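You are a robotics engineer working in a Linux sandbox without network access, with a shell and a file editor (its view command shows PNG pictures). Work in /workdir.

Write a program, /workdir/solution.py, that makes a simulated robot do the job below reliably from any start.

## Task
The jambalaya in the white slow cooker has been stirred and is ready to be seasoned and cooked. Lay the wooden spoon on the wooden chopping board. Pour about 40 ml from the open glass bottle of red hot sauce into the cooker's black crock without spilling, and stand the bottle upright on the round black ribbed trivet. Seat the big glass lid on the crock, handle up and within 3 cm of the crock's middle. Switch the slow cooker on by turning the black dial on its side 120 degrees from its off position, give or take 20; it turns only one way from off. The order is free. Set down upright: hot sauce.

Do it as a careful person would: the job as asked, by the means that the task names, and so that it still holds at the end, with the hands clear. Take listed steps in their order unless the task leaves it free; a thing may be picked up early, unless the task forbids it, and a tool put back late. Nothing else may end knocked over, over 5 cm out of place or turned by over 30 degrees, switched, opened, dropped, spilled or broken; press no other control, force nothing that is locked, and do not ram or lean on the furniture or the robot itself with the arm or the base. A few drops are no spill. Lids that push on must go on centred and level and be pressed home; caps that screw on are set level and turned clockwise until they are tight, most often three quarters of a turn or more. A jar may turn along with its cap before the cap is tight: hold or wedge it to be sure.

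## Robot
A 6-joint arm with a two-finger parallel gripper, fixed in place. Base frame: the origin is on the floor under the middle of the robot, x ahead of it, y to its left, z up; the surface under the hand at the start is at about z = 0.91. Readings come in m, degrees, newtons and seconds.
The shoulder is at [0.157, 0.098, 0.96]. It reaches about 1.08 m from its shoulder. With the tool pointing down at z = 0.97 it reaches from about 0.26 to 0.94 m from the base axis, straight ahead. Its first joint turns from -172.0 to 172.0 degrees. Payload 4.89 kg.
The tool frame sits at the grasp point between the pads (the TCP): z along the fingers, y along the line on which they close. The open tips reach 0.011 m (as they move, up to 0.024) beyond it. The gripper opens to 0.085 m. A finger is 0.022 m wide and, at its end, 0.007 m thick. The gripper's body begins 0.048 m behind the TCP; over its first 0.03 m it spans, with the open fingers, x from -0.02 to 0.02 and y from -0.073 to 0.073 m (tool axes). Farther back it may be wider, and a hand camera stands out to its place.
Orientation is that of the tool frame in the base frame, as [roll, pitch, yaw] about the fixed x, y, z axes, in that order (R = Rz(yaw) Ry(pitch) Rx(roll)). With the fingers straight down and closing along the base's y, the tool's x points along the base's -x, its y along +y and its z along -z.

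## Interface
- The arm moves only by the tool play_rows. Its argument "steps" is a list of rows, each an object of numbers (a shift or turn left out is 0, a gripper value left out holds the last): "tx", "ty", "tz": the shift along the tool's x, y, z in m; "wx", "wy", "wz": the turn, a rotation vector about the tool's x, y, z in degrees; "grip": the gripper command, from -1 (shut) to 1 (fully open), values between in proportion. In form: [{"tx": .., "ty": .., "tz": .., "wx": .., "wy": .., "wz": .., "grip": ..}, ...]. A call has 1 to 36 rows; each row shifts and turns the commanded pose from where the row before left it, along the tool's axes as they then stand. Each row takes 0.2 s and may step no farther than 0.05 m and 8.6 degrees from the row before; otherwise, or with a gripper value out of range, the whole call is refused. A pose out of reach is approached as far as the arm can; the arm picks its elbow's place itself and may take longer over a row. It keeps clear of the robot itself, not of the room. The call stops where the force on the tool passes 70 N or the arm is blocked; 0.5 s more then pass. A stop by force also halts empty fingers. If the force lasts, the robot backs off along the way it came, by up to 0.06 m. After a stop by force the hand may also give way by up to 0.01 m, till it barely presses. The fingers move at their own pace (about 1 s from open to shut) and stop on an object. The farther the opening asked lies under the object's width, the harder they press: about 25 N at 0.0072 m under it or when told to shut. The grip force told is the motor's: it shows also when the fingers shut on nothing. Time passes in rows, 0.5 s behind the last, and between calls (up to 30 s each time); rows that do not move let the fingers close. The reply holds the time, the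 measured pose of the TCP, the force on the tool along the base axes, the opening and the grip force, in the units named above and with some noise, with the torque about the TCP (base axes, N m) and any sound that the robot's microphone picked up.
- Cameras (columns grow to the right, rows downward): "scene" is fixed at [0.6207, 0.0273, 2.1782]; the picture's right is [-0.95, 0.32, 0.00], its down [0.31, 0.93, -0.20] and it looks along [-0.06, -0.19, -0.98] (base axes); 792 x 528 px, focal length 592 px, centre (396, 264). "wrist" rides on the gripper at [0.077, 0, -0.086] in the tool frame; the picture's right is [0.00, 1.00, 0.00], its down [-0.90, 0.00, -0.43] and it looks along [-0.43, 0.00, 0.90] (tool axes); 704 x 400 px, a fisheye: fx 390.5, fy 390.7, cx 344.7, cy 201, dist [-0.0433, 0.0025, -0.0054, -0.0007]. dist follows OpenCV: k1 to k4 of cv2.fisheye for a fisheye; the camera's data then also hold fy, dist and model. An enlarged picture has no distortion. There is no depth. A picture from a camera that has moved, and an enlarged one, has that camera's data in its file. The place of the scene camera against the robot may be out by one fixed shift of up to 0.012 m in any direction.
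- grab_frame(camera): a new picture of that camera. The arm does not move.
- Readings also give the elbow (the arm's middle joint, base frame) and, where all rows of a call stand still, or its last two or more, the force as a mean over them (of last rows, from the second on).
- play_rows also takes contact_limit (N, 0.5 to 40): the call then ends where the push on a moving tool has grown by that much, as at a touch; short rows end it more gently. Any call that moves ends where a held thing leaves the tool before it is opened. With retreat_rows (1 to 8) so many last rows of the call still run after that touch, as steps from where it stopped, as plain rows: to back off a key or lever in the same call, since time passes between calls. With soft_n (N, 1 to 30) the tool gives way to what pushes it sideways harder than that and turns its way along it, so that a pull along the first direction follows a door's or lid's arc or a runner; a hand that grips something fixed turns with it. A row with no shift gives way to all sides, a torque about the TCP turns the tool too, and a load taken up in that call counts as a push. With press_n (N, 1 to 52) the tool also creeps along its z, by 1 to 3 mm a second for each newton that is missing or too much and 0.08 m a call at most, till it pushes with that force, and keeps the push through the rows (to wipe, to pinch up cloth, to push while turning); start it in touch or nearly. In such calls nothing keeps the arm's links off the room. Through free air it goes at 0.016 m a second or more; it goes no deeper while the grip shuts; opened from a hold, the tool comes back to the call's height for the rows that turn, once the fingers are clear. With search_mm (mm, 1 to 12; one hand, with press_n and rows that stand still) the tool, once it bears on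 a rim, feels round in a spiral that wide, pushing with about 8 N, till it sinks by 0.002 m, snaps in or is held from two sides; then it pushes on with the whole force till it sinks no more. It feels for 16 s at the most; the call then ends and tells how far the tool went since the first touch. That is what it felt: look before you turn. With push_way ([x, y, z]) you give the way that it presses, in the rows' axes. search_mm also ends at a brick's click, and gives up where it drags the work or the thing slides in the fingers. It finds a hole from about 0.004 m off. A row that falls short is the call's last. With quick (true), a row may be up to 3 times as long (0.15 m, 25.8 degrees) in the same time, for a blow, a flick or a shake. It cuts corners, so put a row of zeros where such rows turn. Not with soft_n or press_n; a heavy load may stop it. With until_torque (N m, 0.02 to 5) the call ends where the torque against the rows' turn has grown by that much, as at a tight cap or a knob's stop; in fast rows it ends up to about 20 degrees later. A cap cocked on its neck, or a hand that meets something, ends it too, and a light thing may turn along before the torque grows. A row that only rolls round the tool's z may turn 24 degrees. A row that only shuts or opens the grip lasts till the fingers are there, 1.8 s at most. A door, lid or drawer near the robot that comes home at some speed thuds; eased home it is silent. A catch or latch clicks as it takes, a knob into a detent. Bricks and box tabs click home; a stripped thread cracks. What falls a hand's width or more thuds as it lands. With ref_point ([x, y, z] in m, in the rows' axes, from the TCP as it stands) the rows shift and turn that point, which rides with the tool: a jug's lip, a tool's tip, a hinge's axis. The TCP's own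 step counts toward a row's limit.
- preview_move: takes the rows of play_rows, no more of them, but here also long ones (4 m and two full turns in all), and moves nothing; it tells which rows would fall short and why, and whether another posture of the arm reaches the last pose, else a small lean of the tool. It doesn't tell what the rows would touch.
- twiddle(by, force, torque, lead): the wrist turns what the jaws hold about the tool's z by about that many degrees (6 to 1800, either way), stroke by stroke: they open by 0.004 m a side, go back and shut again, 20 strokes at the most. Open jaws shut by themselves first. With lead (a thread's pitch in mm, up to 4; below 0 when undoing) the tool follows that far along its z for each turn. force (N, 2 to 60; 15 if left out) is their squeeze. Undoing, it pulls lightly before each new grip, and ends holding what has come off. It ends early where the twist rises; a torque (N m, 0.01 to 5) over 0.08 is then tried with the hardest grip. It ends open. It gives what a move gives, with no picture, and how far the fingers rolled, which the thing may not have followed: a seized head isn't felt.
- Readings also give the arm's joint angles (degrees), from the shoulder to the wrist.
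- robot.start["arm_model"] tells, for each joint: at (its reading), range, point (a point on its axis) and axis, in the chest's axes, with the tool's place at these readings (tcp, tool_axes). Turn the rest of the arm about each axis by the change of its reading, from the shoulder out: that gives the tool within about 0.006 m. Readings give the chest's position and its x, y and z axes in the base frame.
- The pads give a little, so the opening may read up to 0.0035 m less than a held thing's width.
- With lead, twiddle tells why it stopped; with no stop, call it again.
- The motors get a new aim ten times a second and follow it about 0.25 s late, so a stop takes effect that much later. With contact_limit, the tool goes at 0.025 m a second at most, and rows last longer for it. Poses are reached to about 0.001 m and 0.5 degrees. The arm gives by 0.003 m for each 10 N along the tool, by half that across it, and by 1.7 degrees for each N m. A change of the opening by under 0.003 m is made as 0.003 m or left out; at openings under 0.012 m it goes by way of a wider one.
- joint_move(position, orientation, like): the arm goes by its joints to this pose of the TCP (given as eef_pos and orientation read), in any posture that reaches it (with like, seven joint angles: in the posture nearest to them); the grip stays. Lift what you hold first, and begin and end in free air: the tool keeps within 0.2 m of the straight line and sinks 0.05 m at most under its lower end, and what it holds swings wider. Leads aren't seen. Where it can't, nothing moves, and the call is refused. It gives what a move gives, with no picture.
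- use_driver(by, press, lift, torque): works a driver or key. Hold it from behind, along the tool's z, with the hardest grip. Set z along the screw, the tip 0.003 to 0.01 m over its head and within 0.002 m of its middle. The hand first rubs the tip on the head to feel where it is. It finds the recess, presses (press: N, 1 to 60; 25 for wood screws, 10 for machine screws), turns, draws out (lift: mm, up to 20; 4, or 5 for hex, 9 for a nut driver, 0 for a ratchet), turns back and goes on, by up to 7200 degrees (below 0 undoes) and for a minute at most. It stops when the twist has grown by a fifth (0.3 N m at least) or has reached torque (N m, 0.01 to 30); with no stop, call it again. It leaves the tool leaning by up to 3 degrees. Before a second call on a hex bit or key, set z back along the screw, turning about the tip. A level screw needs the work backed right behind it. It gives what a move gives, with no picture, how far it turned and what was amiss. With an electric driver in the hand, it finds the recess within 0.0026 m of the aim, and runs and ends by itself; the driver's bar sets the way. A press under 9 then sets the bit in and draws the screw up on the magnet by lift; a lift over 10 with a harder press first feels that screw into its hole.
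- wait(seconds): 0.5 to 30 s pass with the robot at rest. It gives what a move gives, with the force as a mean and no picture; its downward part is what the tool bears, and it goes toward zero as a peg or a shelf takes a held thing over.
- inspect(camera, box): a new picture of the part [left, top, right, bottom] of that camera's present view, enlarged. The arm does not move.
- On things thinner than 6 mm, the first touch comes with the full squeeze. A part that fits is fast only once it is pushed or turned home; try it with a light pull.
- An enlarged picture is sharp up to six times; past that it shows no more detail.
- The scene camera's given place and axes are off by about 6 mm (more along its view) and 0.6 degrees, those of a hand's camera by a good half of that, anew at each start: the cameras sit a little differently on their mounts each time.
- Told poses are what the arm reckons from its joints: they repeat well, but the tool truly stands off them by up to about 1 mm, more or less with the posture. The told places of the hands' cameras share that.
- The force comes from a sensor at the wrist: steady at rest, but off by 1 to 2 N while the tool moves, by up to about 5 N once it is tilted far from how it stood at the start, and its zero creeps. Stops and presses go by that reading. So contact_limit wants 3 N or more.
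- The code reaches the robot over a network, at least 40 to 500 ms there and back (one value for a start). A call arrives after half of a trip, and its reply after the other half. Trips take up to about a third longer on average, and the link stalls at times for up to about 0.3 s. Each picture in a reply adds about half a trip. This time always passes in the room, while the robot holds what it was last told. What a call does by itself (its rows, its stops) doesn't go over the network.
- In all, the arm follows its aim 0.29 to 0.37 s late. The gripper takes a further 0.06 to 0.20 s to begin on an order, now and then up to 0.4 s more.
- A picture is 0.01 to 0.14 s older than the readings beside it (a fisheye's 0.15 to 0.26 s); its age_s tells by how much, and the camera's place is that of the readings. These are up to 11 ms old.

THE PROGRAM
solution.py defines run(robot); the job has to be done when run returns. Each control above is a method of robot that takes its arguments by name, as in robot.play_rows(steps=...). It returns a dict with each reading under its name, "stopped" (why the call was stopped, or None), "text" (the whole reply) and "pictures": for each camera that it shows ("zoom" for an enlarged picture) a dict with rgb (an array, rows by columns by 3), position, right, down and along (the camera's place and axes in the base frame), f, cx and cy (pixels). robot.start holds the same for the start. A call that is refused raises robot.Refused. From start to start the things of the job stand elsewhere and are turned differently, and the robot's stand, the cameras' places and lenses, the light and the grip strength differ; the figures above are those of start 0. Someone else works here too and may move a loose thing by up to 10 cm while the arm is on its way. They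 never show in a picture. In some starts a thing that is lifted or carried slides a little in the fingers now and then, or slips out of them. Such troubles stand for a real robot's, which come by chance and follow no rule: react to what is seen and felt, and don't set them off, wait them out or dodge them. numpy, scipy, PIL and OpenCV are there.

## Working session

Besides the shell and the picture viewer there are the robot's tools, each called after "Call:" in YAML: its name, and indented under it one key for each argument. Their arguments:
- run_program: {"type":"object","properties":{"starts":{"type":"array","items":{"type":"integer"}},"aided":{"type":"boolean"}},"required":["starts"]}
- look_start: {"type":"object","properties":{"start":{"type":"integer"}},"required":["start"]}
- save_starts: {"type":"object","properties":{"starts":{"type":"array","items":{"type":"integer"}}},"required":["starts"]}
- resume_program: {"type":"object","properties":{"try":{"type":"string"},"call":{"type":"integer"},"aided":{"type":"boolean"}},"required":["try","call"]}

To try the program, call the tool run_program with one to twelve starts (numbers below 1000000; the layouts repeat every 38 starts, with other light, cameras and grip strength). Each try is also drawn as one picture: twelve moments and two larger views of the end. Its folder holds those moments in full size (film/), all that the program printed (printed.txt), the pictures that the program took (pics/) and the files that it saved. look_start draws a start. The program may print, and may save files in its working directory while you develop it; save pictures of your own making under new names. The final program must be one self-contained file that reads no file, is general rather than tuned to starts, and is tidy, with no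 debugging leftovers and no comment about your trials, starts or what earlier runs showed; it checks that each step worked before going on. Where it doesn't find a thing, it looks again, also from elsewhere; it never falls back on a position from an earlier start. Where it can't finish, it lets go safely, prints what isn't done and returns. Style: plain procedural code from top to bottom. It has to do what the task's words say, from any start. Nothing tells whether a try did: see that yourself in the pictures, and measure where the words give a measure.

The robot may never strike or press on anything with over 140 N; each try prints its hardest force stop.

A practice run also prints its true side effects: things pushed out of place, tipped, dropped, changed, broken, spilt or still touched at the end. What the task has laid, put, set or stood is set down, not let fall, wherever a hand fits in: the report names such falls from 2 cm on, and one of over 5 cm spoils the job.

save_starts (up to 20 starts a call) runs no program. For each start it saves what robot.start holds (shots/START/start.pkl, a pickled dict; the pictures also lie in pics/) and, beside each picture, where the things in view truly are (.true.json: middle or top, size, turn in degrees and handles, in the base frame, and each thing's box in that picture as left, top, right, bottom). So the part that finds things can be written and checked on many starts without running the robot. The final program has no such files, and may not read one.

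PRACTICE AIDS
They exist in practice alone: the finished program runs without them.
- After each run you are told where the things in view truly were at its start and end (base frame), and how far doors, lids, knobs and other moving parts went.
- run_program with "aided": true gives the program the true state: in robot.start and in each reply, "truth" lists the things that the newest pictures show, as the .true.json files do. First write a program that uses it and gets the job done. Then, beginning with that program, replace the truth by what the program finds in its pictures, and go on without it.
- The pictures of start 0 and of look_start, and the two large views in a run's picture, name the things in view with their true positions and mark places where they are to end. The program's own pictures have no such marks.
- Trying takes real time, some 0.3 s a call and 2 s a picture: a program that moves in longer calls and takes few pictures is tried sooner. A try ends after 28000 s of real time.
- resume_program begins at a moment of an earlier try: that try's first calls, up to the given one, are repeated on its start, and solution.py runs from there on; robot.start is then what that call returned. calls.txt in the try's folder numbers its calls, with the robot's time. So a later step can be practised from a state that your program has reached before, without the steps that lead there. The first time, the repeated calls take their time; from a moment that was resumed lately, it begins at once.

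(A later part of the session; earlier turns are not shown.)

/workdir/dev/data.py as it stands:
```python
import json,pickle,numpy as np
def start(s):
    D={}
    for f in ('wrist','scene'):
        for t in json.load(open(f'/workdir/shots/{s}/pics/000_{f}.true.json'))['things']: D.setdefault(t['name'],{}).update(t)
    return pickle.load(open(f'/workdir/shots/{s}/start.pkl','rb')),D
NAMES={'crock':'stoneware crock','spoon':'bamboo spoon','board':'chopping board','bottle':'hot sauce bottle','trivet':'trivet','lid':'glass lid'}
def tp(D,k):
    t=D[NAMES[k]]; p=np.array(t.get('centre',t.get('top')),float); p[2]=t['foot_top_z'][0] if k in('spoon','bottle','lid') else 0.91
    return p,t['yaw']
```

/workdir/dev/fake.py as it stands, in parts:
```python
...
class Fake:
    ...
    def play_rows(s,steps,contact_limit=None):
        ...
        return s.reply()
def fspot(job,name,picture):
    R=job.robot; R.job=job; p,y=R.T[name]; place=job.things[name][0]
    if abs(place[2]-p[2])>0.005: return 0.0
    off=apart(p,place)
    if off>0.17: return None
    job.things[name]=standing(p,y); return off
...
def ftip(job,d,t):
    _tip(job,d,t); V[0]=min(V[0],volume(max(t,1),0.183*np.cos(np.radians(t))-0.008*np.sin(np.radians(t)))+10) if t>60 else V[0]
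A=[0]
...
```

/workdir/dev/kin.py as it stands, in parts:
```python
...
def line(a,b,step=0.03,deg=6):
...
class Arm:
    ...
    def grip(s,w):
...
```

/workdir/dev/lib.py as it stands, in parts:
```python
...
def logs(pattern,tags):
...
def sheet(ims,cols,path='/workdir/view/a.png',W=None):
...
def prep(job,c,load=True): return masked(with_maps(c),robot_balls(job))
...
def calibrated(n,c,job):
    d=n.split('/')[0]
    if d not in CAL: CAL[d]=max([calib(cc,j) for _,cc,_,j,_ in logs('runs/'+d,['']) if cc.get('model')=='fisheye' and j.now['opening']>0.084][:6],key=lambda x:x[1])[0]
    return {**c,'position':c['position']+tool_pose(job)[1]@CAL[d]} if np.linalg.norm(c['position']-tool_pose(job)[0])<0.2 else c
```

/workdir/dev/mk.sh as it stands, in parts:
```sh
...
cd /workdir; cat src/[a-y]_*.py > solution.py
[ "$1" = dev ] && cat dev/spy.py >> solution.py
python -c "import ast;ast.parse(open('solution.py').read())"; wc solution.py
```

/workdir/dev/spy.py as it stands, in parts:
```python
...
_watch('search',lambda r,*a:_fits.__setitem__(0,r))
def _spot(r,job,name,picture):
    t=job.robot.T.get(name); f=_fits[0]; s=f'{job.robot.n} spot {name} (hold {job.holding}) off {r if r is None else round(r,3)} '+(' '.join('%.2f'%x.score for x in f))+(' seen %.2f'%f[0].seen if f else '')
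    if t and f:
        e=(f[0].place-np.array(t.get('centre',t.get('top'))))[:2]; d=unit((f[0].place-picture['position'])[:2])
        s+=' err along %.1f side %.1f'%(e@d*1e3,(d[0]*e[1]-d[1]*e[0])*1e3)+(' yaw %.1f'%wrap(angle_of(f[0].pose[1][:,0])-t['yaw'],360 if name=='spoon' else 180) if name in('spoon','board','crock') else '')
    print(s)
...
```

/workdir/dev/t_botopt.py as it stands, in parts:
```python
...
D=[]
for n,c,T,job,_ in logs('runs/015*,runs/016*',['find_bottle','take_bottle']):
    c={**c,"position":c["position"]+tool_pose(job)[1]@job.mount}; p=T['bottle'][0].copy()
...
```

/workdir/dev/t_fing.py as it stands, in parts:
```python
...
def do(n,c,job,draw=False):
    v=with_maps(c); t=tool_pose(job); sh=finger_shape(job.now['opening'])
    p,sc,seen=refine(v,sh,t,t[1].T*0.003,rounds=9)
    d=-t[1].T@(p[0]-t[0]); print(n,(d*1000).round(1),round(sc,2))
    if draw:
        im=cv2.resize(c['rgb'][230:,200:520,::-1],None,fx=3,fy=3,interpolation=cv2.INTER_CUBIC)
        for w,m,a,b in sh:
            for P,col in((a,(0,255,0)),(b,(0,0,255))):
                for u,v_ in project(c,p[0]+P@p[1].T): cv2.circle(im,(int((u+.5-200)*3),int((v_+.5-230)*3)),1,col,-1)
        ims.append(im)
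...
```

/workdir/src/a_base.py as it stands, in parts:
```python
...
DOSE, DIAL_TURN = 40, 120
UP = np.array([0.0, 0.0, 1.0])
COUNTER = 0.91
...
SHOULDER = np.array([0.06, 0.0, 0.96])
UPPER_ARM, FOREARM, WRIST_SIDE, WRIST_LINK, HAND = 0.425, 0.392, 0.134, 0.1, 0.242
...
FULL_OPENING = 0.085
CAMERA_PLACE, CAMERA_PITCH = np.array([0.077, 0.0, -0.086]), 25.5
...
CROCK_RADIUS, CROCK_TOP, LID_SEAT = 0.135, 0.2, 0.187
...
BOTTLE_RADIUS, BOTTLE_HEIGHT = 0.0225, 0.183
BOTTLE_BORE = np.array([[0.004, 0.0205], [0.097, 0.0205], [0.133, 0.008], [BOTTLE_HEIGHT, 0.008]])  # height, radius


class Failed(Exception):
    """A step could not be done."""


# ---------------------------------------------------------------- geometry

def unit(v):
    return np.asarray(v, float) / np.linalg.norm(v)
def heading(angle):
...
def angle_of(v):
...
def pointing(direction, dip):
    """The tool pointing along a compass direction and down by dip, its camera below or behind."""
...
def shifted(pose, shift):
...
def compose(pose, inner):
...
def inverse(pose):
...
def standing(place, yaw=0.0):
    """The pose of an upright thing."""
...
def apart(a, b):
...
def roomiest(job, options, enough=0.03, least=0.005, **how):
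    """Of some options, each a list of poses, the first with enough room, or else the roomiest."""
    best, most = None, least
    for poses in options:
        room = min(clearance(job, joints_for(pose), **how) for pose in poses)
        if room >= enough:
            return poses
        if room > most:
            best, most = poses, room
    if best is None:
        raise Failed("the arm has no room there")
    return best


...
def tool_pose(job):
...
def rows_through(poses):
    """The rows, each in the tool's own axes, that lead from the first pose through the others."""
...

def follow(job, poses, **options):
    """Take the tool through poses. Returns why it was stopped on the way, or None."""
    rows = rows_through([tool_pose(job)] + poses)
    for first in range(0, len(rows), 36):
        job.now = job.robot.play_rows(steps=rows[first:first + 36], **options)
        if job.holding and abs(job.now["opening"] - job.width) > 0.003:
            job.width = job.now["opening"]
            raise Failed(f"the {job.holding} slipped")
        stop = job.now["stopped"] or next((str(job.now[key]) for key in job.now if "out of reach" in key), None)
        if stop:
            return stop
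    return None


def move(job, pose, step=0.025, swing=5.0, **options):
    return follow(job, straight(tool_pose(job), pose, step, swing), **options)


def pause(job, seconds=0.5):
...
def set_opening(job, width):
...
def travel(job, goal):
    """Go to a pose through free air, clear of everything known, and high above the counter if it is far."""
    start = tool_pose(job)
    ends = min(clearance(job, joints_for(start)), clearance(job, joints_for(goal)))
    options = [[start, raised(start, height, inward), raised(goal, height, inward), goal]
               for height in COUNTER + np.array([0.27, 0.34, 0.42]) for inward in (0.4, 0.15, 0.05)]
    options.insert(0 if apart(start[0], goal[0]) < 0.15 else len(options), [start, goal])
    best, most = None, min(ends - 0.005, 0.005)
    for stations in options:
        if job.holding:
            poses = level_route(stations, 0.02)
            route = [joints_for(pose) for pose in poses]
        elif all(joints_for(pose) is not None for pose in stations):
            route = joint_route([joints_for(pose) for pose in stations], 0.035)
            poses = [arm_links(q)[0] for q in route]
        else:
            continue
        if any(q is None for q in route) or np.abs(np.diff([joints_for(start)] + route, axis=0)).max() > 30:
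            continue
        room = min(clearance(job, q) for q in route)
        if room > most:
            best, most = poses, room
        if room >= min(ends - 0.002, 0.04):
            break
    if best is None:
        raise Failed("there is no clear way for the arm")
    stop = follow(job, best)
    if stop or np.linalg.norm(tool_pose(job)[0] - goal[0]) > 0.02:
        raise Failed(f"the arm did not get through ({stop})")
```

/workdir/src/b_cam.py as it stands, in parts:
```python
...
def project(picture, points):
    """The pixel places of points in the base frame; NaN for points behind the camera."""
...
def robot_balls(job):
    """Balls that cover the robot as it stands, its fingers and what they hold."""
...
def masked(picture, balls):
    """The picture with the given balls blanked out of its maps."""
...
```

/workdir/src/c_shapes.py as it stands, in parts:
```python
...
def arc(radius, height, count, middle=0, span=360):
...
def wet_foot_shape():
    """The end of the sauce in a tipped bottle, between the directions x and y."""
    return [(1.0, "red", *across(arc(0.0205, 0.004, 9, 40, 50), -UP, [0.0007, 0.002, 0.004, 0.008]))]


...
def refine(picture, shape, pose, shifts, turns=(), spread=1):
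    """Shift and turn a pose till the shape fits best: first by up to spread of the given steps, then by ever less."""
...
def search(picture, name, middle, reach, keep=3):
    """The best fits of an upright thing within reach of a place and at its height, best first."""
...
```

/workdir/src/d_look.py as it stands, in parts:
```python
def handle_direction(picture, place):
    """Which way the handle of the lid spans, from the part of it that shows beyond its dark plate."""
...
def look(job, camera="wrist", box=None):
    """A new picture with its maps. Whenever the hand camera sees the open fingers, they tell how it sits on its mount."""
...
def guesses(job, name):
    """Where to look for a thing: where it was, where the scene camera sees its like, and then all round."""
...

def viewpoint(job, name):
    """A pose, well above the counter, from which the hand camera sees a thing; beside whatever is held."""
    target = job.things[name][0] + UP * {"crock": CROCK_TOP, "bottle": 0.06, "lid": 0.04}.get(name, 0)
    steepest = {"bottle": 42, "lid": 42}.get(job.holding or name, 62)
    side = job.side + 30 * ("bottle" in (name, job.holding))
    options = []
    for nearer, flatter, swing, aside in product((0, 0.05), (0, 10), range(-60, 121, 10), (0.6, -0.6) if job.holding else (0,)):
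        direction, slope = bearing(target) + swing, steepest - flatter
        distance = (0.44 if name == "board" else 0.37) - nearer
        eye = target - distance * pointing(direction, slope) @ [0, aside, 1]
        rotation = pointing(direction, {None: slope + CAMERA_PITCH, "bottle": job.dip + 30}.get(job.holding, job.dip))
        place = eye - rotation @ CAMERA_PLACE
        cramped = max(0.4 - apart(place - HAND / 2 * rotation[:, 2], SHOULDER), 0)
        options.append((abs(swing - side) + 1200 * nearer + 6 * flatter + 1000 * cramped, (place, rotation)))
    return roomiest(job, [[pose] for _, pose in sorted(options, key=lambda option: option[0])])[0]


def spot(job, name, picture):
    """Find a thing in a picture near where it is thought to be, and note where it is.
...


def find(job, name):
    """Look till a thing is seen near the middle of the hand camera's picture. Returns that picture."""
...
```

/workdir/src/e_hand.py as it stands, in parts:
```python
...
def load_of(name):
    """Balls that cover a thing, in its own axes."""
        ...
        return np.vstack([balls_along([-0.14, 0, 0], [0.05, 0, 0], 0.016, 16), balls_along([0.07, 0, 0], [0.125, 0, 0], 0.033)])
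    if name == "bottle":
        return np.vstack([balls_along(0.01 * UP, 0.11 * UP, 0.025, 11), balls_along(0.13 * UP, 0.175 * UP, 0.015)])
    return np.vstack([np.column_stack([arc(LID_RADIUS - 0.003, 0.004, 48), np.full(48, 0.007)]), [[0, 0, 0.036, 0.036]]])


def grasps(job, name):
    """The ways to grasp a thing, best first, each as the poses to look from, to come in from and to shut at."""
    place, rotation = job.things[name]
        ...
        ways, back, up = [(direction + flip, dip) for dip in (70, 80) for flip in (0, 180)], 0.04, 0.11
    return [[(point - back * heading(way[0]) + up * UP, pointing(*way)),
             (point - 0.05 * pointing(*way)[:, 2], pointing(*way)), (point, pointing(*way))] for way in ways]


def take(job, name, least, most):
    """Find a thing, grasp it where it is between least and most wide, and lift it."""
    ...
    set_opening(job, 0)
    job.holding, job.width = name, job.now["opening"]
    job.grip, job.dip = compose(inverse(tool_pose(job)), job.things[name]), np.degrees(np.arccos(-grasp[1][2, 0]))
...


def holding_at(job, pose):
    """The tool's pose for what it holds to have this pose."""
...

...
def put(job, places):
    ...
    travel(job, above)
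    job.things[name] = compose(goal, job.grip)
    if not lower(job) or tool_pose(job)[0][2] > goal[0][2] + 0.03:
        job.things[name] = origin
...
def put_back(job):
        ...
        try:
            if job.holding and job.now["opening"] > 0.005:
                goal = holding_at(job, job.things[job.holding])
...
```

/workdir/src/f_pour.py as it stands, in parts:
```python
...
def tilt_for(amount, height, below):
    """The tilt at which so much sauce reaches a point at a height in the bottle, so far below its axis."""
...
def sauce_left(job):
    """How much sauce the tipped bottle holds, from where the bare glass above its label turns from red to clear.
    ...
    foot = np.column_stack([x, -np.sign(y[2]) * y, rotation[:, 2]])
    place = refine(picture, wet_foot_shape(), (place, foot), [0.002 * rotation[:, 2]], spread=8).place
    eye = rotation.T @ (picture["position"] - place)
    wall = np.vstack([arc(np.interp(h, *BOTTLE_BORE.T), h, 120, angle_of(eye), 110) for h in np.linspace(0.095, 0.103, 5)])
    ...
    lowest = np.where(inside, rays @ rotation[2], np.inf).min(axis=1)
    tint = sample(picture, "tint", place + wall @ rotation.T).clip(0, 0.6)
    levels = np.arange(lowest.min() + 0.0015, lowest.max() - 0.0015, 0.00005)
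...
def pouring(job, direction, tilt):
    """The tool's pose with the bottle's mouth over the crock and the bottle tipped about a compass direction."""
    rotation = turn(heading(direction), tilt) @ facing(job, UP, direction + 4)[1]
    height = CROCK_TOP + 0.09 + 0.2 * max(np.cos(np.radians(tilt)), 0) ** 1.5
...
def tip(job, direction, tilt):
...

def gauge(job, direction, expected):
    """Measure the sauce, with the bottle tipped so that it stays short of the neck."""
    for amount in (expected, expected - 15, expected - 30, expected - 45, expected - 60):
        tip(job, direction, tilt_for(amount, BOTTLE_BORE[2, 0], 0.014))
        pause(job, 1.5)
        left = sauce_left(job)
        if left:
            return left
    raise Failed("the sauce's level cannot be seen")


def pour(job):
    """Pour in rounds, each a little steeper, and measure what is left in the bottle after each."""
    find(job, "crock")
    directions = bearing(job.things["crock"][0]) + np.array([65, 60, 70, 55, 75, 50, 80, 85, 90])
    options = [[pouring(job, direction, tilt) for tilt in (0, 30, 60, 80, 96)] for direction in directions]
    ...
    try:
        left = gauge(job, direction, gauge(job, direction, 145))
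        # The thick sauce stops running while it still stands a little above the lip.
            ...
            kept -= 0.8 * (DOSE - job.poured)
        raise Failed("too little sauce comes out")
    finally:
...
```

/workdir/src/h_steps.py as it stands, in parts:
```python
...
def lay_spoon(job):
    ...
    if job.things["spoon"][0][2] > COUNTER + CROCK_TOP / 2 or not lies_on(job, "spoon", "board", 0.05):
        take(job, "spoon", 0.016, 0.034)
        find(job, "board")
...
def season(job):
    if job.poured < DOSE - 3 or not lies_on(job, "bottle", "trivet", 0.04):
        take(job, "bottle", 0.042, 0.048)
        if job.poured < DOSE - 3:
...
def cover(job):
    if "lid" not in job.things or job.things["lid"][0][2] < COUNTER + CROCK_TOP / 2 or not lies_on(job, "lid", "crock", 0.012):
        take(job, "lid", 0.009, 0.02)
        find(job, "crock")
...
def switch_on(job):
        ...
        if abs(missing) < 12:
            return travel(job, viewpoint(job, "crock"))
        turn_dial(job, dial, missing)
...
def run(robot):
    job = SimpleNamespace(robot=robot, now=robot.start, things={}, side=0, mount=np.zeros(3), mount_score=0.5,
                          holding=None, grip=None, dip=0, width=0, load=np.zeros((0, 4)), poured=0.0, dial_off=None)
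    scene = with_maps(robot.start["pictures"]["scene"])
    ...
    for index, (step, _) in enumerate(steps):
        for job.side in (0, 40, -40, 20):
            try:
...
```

View /workdir/view/a.png

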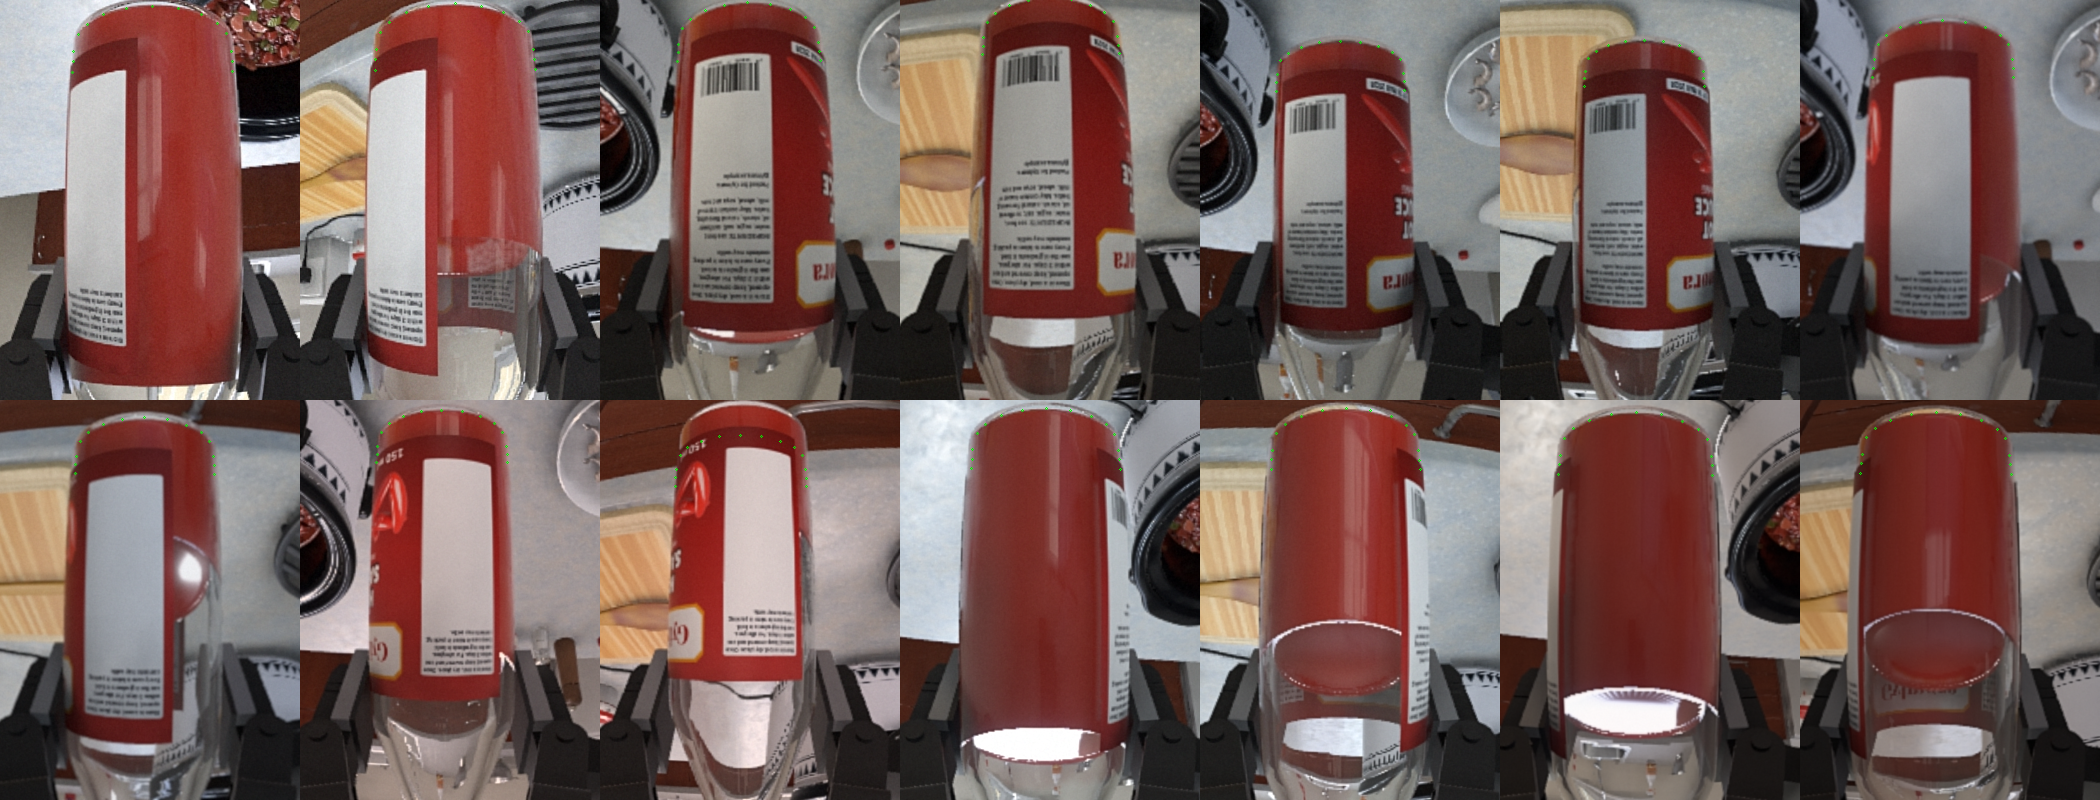

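```bash
cd /workdir; python - <<'E'
def sub(p,a,b,cnt=1):
    s=open(p).read(); assert s.count(a)>=1,(p,a); open(p,'w').write(s.replace(a,b))
def between(p,a,b,new):
    s=open(p).read(); i=s.index(a); j=s.index(b,i) if b else len(s); open(p,'w').write(s[:i]+new+s[j:])
A='src/a_base.py'
sub(A,'''    """A step could not be done."""
''','''    """A step could not be done."""


class NoRoom(Failed):
    """The arm cannot get to a pose."""
''')
sub(A,'raise Failed("the arm has no room there")','raise NoRoom("the arm has no room there")')
sub(A,'raise Failed("there is no clear way for the arm")','raise NoRoom("there is no clear way for the arm")')
sub(A,'''BOTTLE_HEIGHT, 0.008]])  # height, radius
''','''BOTTLE_HEIGHT, 0.008]])  # height, radius
GRIP_WIDTHS = {"spoon": (0.004, 0.034), "bottle": (0.042, 0.048), "lid": (0.009, 0.02)}
''')
between(A,'def follow(','def move(','''def well_held(job):
    least, most = GRIP_WIDTHS[job.holding]
    return least < job.now["opening"] < most


def follow(job, poses, **options):
    """Take the tool through poses. Returns why it did not get to the last, or None."""
    rows, held = rows_through([tool_pose(job)] + poses), job.holding and well_held(job)
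    for first in range(0, len(rows), 36):
        job.now = job.robot.play_rows(steps=rows[first:first + 36], **options)
        if held and not well_held(job):
            raise Failed(f"the {job.holding} slipped")
        if job.now["stopped"]:
            return job.now["stopped"]
    return "out of reach" if np.linalg.norm(tool_pose(job)[0] - poses[-1][0]) > 0.015 else None


''')
sub(A,'''    if stop or np.linalg.norm(tool_pose(job)[0] - goal[0]) > 0.02:
''','''    if stop:
''')
C='src/c_shapes.py'
sub(C,'arc(0.0205, 0.004, 9, 40, 50)','arc(0.0205, 0.004, 9, 50, 60)')
D='src/d_look.py'
sub(D,'''def viewpoint(job, name):
    """A pose, well above the counter, from which the hand camera sees a thing; beside whatever is held."""
    target = job.things[name][0] + UP''','''def viewpoint(job, name, place):
    """A pose, well above the counter, from which the hand camera sees a thing at a place; beside whatever is held."""
    target = place + UP''')
sub(D,'''        place = eye - rotation @ CAMERA_PLACE
        cramped = max(0.4 - apart(place - HAND / 2 * rotation[:, 2], SHOULDER), 0)
        options.append((abs(swing - side) + 1200 * nearer + 6 * flatter + 1000 * cramped, (place, rotation)))
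''','''        tcp = eye - rotation @ CAMERA_PLACE
        cramped = max(0.4 - apart(tcp - HAND / 2 * rotation[:, 2], SHOULDER), 0)
        options.append((abs(swing - side) + 1200 * nearer + 6 * flatter + 1000 * cramped, (tcp, rotation)))
''')
between(D,'def spot(',None,'''def spot(job, name, picture, guess=None):
    """Find a thing in a picture near a guess, or near where it was, and note where it is.
    Returns how far off that was, or None if it is not seen."""
    place, rotation = guess or job.things[name]
    fits = search(masked(picture, robot_balls(job)), name, place, 0.16)
    if not fits or fits[0].score < 0.42:
        return None
    off = apart(fits[0].place, place)
    if name == "lid":
        job.things[name] = fits[0].place, rotation
    elif name != "crock" or not job.holding or off > 0.015:  # An empty hand gets the better view of the crock.
        job.things[name] = fits[0].pose
    return off


def find(job, name):
    """Look till a thing is seen near the middle of the hand camera's picture. Returns that picture."""
    for guess in guesses(job, name):
        for _ in range(3):
            try:
                travel(job, viewpoint(job, name, guess[0]))
            except NoRoom:
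                break
            picture = look(job)
            off = spot(job, name, picture, guess)
            if off is None:
                break
            if off < 0.05:
                return picture
            guess = job.things[name]
    raise Failed(f"the {name} was not found")
''')
E_='src/e_hand.py'
sub(E_,'''    return [[(point - back * heading(way[0]) + up * UP, pointing(*way)),
             (point - 0.05 * pointing(*way)[:, 2], pointing(*way)), (point, pointing(*way))] for way in ways]
''','''    options = []
    for direction, dip in ways:
        rotation = pointing(direction, dip)
        above, near = point - back * heading(direction) + up * UP, point - 0.05 * rotation[:, 2]
        grasp = point - 0.005 * (name == "bottle") * heading(direction)
        options.append([(tcp, rotation) for tcp in (above, (above + near) / 2, near, grasp)])
    return options
''')
sub(E_,'''each as the poses to look from, to come in from and to shut at."""''','''each as the poses by which the hand comes in."""''')
between(E_,'def take(','def holding_at','''def approach(job, name):
    """Bring the open fingers round a thing, looking on the way whether it is still there."""
    how = dict(enough=0.025, without=[name, "crock"] if name == "spoon" else [name], tips=False)
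    travel(job, roomiest(job, grasps(job, name), **how)[0])
    confirm(job, name, 0.03)
    above, *stages, grasp = roomiest(job, grasps(job, name), **how)
    travel(job, above)
    planned = job.things[name]
    for pose in stages:
        if move(job, pose, 0.015):
            raise Failed(f"the hand met something on its way to the {name}")
        confirm(job, name, 0.015)
        job.things[name] = planned
    set_opening(job, FULL_OPENING if name == "bottle" else 0.06)
    if move(job, grasp, 0.005, contact_limit=6):
        raise Failed(f"the fingers met the {name} too early")


def take(job, name):
    """Find a thing, grasp it and lift it."""
    picture = find(job, name)
    place = job.things[name][0]
    if name == "lid" and place[2] < COUNTER + CROCK_TOP / 2:
        job.things[name] = standing(place, handle_direction(picture, place))
    approach(job, name)
    set_opening(job, 0)
    tool, balls = tool_pose(job), load_of(name)
    job.holding, job.grip, job.dip = name, compose(inverse(tool), job.things[name]), np.degrees(np.arccos(-tool[1][2, 0]))
    job.load = np.column_stack([job.grip[0] + balls[:, :3] @ job.grip[1].T, balls[:, 3]])
    if not well_held(job):
        raise Failed(f"the fingers did not close on the {name} as they should")
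    if move(job, shifted(tool, 0.08 * UP), 0.006):
        raise Failed(f"the {name} did not come up")


''')
sub(D,'''def find(job, name):''','''def confirm(job, name, within):
    """Look from here whether a thing is still in its place."""
    off = spot(job, name, look(job))
    if off is None or off > within:
        raise Failed(f"the {name} is no longer where it was")


def find(job, name):''')
sub(E_,'goal[0][2] + 0.03:','goal[0][2] + 0.035:')
sub(E_,'job.now["opening"] > 0.005:','job.now["opening"] > 0.003:')
sub(E_,'''    job.things[name] = compose(goal, job.grip)
''','''    if name == "bottle":
        move(job, shifted(goal, 0.03 * UP), 0.01); keep = job.things["trivet"]; spot(job, "trivet", look(job)); job.things["trivet"] = keep
    job.things[name] = compose(goal, job.grip)
''')
F='src/f_pour.py'
sub(F,'''    place = refine(picture, wet_foot_shape(), (place, foot), [0.002 * rotation[:, 2]], spread=8).place
''','''    fit = refine(picture, wet_foot_shape(), (place, foot), [0.002 * rotation[:, 2]], spread=12)
    if fit.score < 0.3:
        raise Failed("the bottle has slid too far in the fingers")
    place = fit.place
''')
sub(F,'.clip(0, 0.6)','.clip(0, 0.45)')
sub(F,'< 0.2:\n','< 0.15:\n')
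sub(F,'direction + 4','direction + 5')
sub(F,'[65, 60, 70, 55, 75, 50, 80, 85, 90]','[55, 60, 50, 65, 45, 70, 75, 80, 40]')
between(F,'def gauge(','def pour(','''def gauge(job, direction, expected):
    """Measure the sauce, with the bottle tipped so that it comes up to the shoulder but stays short of the neck."""
    for _ in range(7):
        tip(job, direction, tilt_for(expected, BOTTLE_BORE[2, 0], 0.014))
        pause(job, 1.5)
        left = sauce_left(job)
        if left and abs(left - expected) < 8:
            return left
        expected = left or max(expected - 15, 30)
    raise Failed("the sauce's level cannot be seen")


''')
between(F,'        left = gauge(job, direction, gauge(','        raise Failed("too little','''        left = gauge(job, direction, 125)
        job.sauce = job.sauce or left
        # The thick sauce stops running while it still stands a little above the lip.
        kept = job.sauce - DOSE - 5
        for _ in range(10):
            job.poured = job.sauce - left
            if job.poured > DOSE - 3:
                return
            tip(job, direction, tilt_for(kept, *BOTTLE_BORE[-1]))
            pause(job, 6)
            left = gauge(job, direction, min(left, kept + 18))
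            kept -= 0.85 * (left - job.sauce + DOSE)
''')
H='src/h_steps.py'
sub(H,'take(job, "spoon", 0.016, 0.034)','take(job, "spoon")'); sub(H,'take(job, "bottle", 0.042, 0.048)','take(job, "bottle")'); sub(H,'take(job, "lid", 0.009, 0.02)','take(job, "lid")')
sub(H,'viewpoint(job, "crock")','viewpoint(job, "crock", job.things["crock"][0])')
sub(H,'width=0, ','');sub(H,'poured=0.0,','sauce=None, poured=0.0,'); sub(H,'(0, 40, -40, 20)','(0, 0, 40, -40, 20, -20)')
S='dev/spy.py'
sub(S,"job.width","job.now['opening']"); sub(S,"def _spot(r,job,name,picture):","def _spot(r,job,name,picture,guess=None):")
sub('dev/fake.py','''def fspot(job,name,picture):
    R=job.robot; R.job=job; p,y=R.T[name]; place=job.things[name][0]''','''def fspot(job,name,picture,guess=None):
    R=job.robot; R.job=job; p,y=R.T[name]; place=(guess or job.things[name])[0]''')
sub('dev/fake.py','+10) if t>60','+18) if t>60')
E
cd dev; python fake.py 0 0 2>&1 | cut -c1-150 | paste - - | awk '{$1=$1};1' | cut -c1-150; python t_vol3.py 'runs/016*,runs/018*' >/dev/null;  python t_vol4.py 'runs/016*,runs/018*'
```

```text
0 Done, with 38 ml poured. rows 716 room 0.010 ('tip<ftip<pour<season', array([ -45., 33., 62., -2., 24., -101.])) 1.3s
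1 Done, with 38 ml poured. rows 732 room 0.010 ('tip<ftip<pour<season', array([ -48., 35., 58., -4., 24., -102.])) 1.1s
2 Done, with 38 ml poured. rows 697 room 0.010 ('tip<ftip<gauge<pour', array([ -48., 35., 58., -4., 24., -102.])) 1.4s
3 Done, with 38 ml poured. rows 775 room 0.010 ('tip<ftip<gauge<pour', array([ -45., 31., 66., -3., 19., -104.])) 1.3s
4 Done, with 38 ml poured. rows 710 room 0.010 ('tip<ftip<pour<season', array([ -45., 43., 45., -9., 22., -102.])) 1.0s
5 Done, with 39 ml poured. rows 728 room 0.010 ('tip<ftip<pour<season', array([ -48., 46., 39., -11., 21., -102.])) 1.3s
6 Done, with 39 ml poured. rows 699 room 0.010 ('tip<ftip<pour<season', array([ -48., 47., 38., -14., 21., -103.])) 1.3s
7 Done, with 38 ml poured. rows 716 room 0.010 ('tip<ftip<pour<season', array([ -53., 42., 47., -8., 22., -102.])) 1.0s
8 Done, with 38 ml poured. rows 713 room 0.010 ('tip<ftip<pour<season', array([ -48., 35., 58., -3., 24., -102.])) 1.5s
9 Done, with 38 ml poured. rows 722 room 0.010 ('tip<ftip<pour<season', array([-48., 48., 36., -9., 43., -99.])) 1.4s
10 Done, with 38 ml poured. rows 747 room 0.010 ('tip<ftip<pour<season', array([ -51., 38., 54., -5., 23., -102.])) 1.1s
11 Done, with 38 ml poured. rows 721 room 0.010 ('tip<ftip<pour<season', array([ -48., 35., 58., -3., 24., -102.])) 1.3s
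12 Done, with 37 ml poured. rows 714 room 0.010 ('tip<ftip<pour<season', array([ -48., 35., 59., -2., 24., -101.])) 1.4s
13 Done, with 38 ml poured. rows 716 room 0.008 ('move<let_go<put<season', array([-103., -18., 125., 57., 50., -151.])) 1.6s
14 Done, with 38 ml poured. rows 710 room 0.010 ('tip<ftip<pour<season', array([ -45., 43., 45., -10., 22., -102.])) 1.1s
15 Done, with 38 ml poured. rows 749 room 0.008 ('move<turn_dial<fturn<switch_on', array([ 5., 52., 58., 102., 157., 142.])) 1.1s
16 Done, with 39 ml poured. rows 697 room 0.007 ('turn_dial<fturn<switch_on<run', array([ 7., 44., 71., 103., 157., 147.])) 1.1s
17 Done, with 38 ml poured. rows 727 room 0.010 ('tip<ftip<pour<season', array([ -45., 30., 66., -2., 19., -103.])) 1.2s
18 Done, with 37 ml poured. rows 720 room 0.010 ('tip<ftip<pour<season', array([-48., 48., 36., -10., 43., -98.])) 1.5s
19 Done, with 38 ml poured. rows 722 room 0.007 ('turn_dial<fturn<switch_on<run', array([ 7., 44., 71., 103., 157., 147.])) 1.0s
20 Done, with 38 ml poured. rows 742 room 0.010 ('tip<ftip<gauge<pour', array([ -45., 43., 44., -10., 22., -102.])) 1.1s
21 Done, with 39 ml poured. rows 707 room 0.010 ('tip<ftip<pour<season', array([-48., 44., 43., -7., 38., -99.])) 1.2s
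22 Done, with 38 ml poured. rows 743 room 0.007 ('move<turn_dial<fturn<switch_on', array([ 52., 48., 65., 99., 157., 148.])) 1.0s
23 Done, with 38 ml poured. rows 694 room 0.010 ('tip<ftip<pour<season', array([ -48., 35., 58., -4., 24., -102.])) 1.4s
24 Done, with 38 ml poured. rows 759 room 0.010 ('tip<ftip<pour<season', array([ -45., 47., 39., -11., 27., -101.])) 1.1s
25 Done, with 37 ml poured. rows 732 room 0.010 ('tip<ftip<pour<season', array([-45., 38., 53., -4., 34., -99.])) 1.2s
26 Done, with 39 ml poured. rows 712 room 0.010 ('tip<ftip<pour<season', array([ -45., 32., 63., -0., 24., -101.])) 1.4s
27 Done, with 39 ml poured. rows 721 room 0.010 ('tip<ftip<pour<season', array([ -51., 40., 49., -5., 28., -100.])) 1.3s
28 Done, with 37 ml poured. rows 709 room 0.010 ('tip<ftip<pour<season', array([ -48., 35., 58., -4., 24., -102.])) 1.3s
29 Done, with 38 ml poured. rows 711 room 0.010 ('tip<ftip<pour<season', array([ -45., 33., 62., -2., 24., -101.])) 1.3s
30 Done, with 38 ml poured. rows 723 room 0.010 ('tip<ftip<pour<season', array([-51., 44., 43., -8., 33., -99.])) 1.0s
31 Done, with 39 ml poured. rows 711 room 0.010 ('tip<ftip<pour<season', array([ -48., 47., 38., -14., 21., -103.])) 0.9s
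32 Done, with 38 ml poured. rows 705 room 0.010 ('tip<ftip<pour<season', array([ -48., 47., 38., -12., 21., -102.])) 0.9s
33 Done, with 38 ml poured. rows 737 room 0.010 ('tip<ftip<pour<season', array([ -48., 47., 38., -12., 21., -102.])) 0.9s
34 Done, with 38 ml poured. rows 719 room 0.010 ('tip<ftip<pour<season', array([ -48., 35., 58., -3., 24., -102.])) 1.5s
35 Done, with 38 ml poured. rows 715 room 0.000 ('move<let_go<put<season', array([-107., -15., 123., 62., 46., -147.])) 1.4s
36 Done, with 38 ml poured. rows 733 room 0.008 ('move<turn_dial<fturn<switch_on', array([ 5., 52., 58., 102., 157., 142.])) 1.1s
37 Done, with 38 ml poured. rows 711 room 0.010 ('tip<ftip<pour<season', array([ -45., 32., 62., -1., 24., -101.])) 1.4s
```

View /workdir/view/a.png

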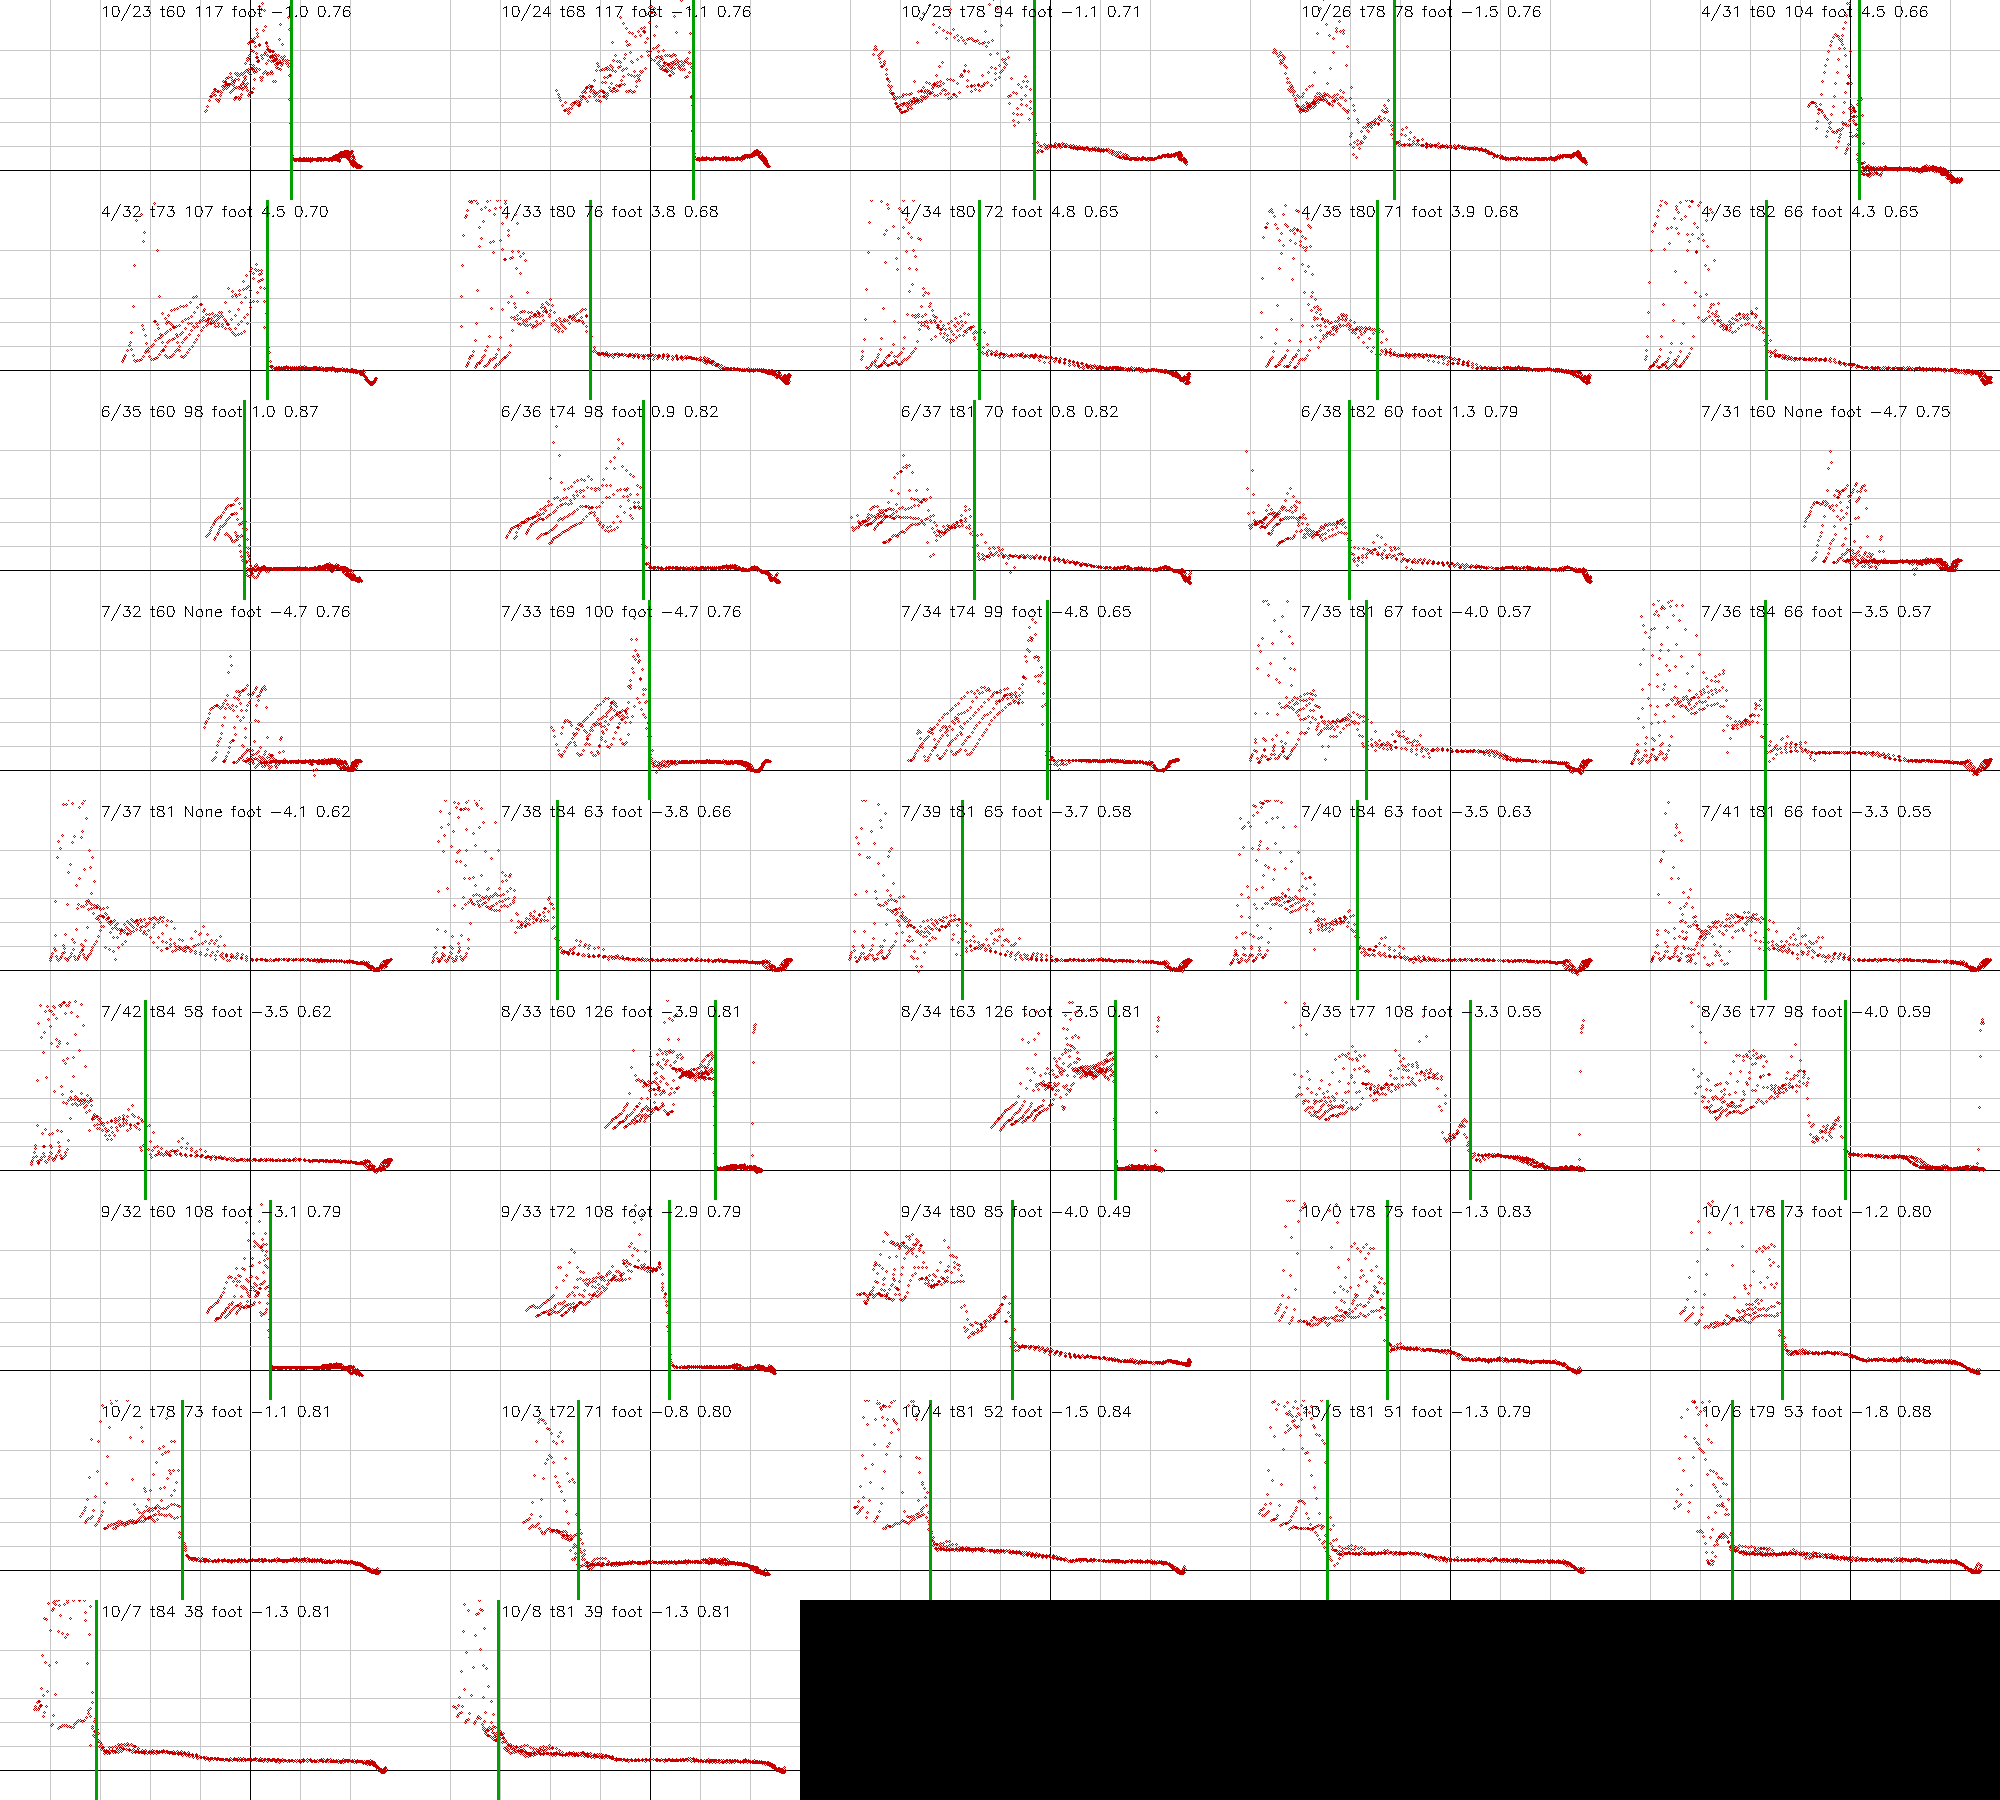

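```bash
cd /workdir/dev; cat > t_level.py <<'E'
from lib import *
ims=[]
hs=np.linspace(0.004,0.183,1800); cum=np.cumsum(np.pi*np.interp(hs,*BOTTLE_BORE.T)**2)*(hs[1]-hs[0])*1e6
for n,c,T,job,TT in logs(sys.argv[1],['find_bottle','take_bottle','approach','confirm']):
    if 'bottle' not in n: continue
    c={**c,"position":c["position"]+tool_pose(job)[1]@job.mount}; p=T['bottle'][0]
    f=search(prep(job,c),'bottle',p,0.03)[0]; p=f.place
    a=angle_of(c['position']-p); az=np.linspace(-80,80,200); vs=np.linspace(145,45,400); h=np.interp(vs,cum,hs)
    pts=p+np.interp(h,*BOTTLE_BORE.T)[:,None,None]*heading(a+az)[None]+h[:,None,None]*UP
    uv=project(c,pts).astype(np.float32); im=cv2.remap(c['rgb'][...,::-1].copy(),uv[...,0],uv[...,1],cv2.INTER_CUBIC)
    im=np.clip(im*1.4,0,255).astype(np.uint8)
    for v in range(50,145,10): y=int((145-v)*4); cv2.line(im,(90,y),(110,y),(0,255,0)); cv2.putText(im,str(v),(112,y+4),0,0.4,(0,255,0))
    cv2.putText(im,n.split('start')[1][:12],(2,14),0,0.5,(0,255,255),1); ims.append(im)
sheet(ims,9)
E
python t_level.py runs/015_start3,runs/016_start8,runs/016_start9,runs/016_start6,runs/016_start4,runs/016_start10
```

```text
(no output)
```

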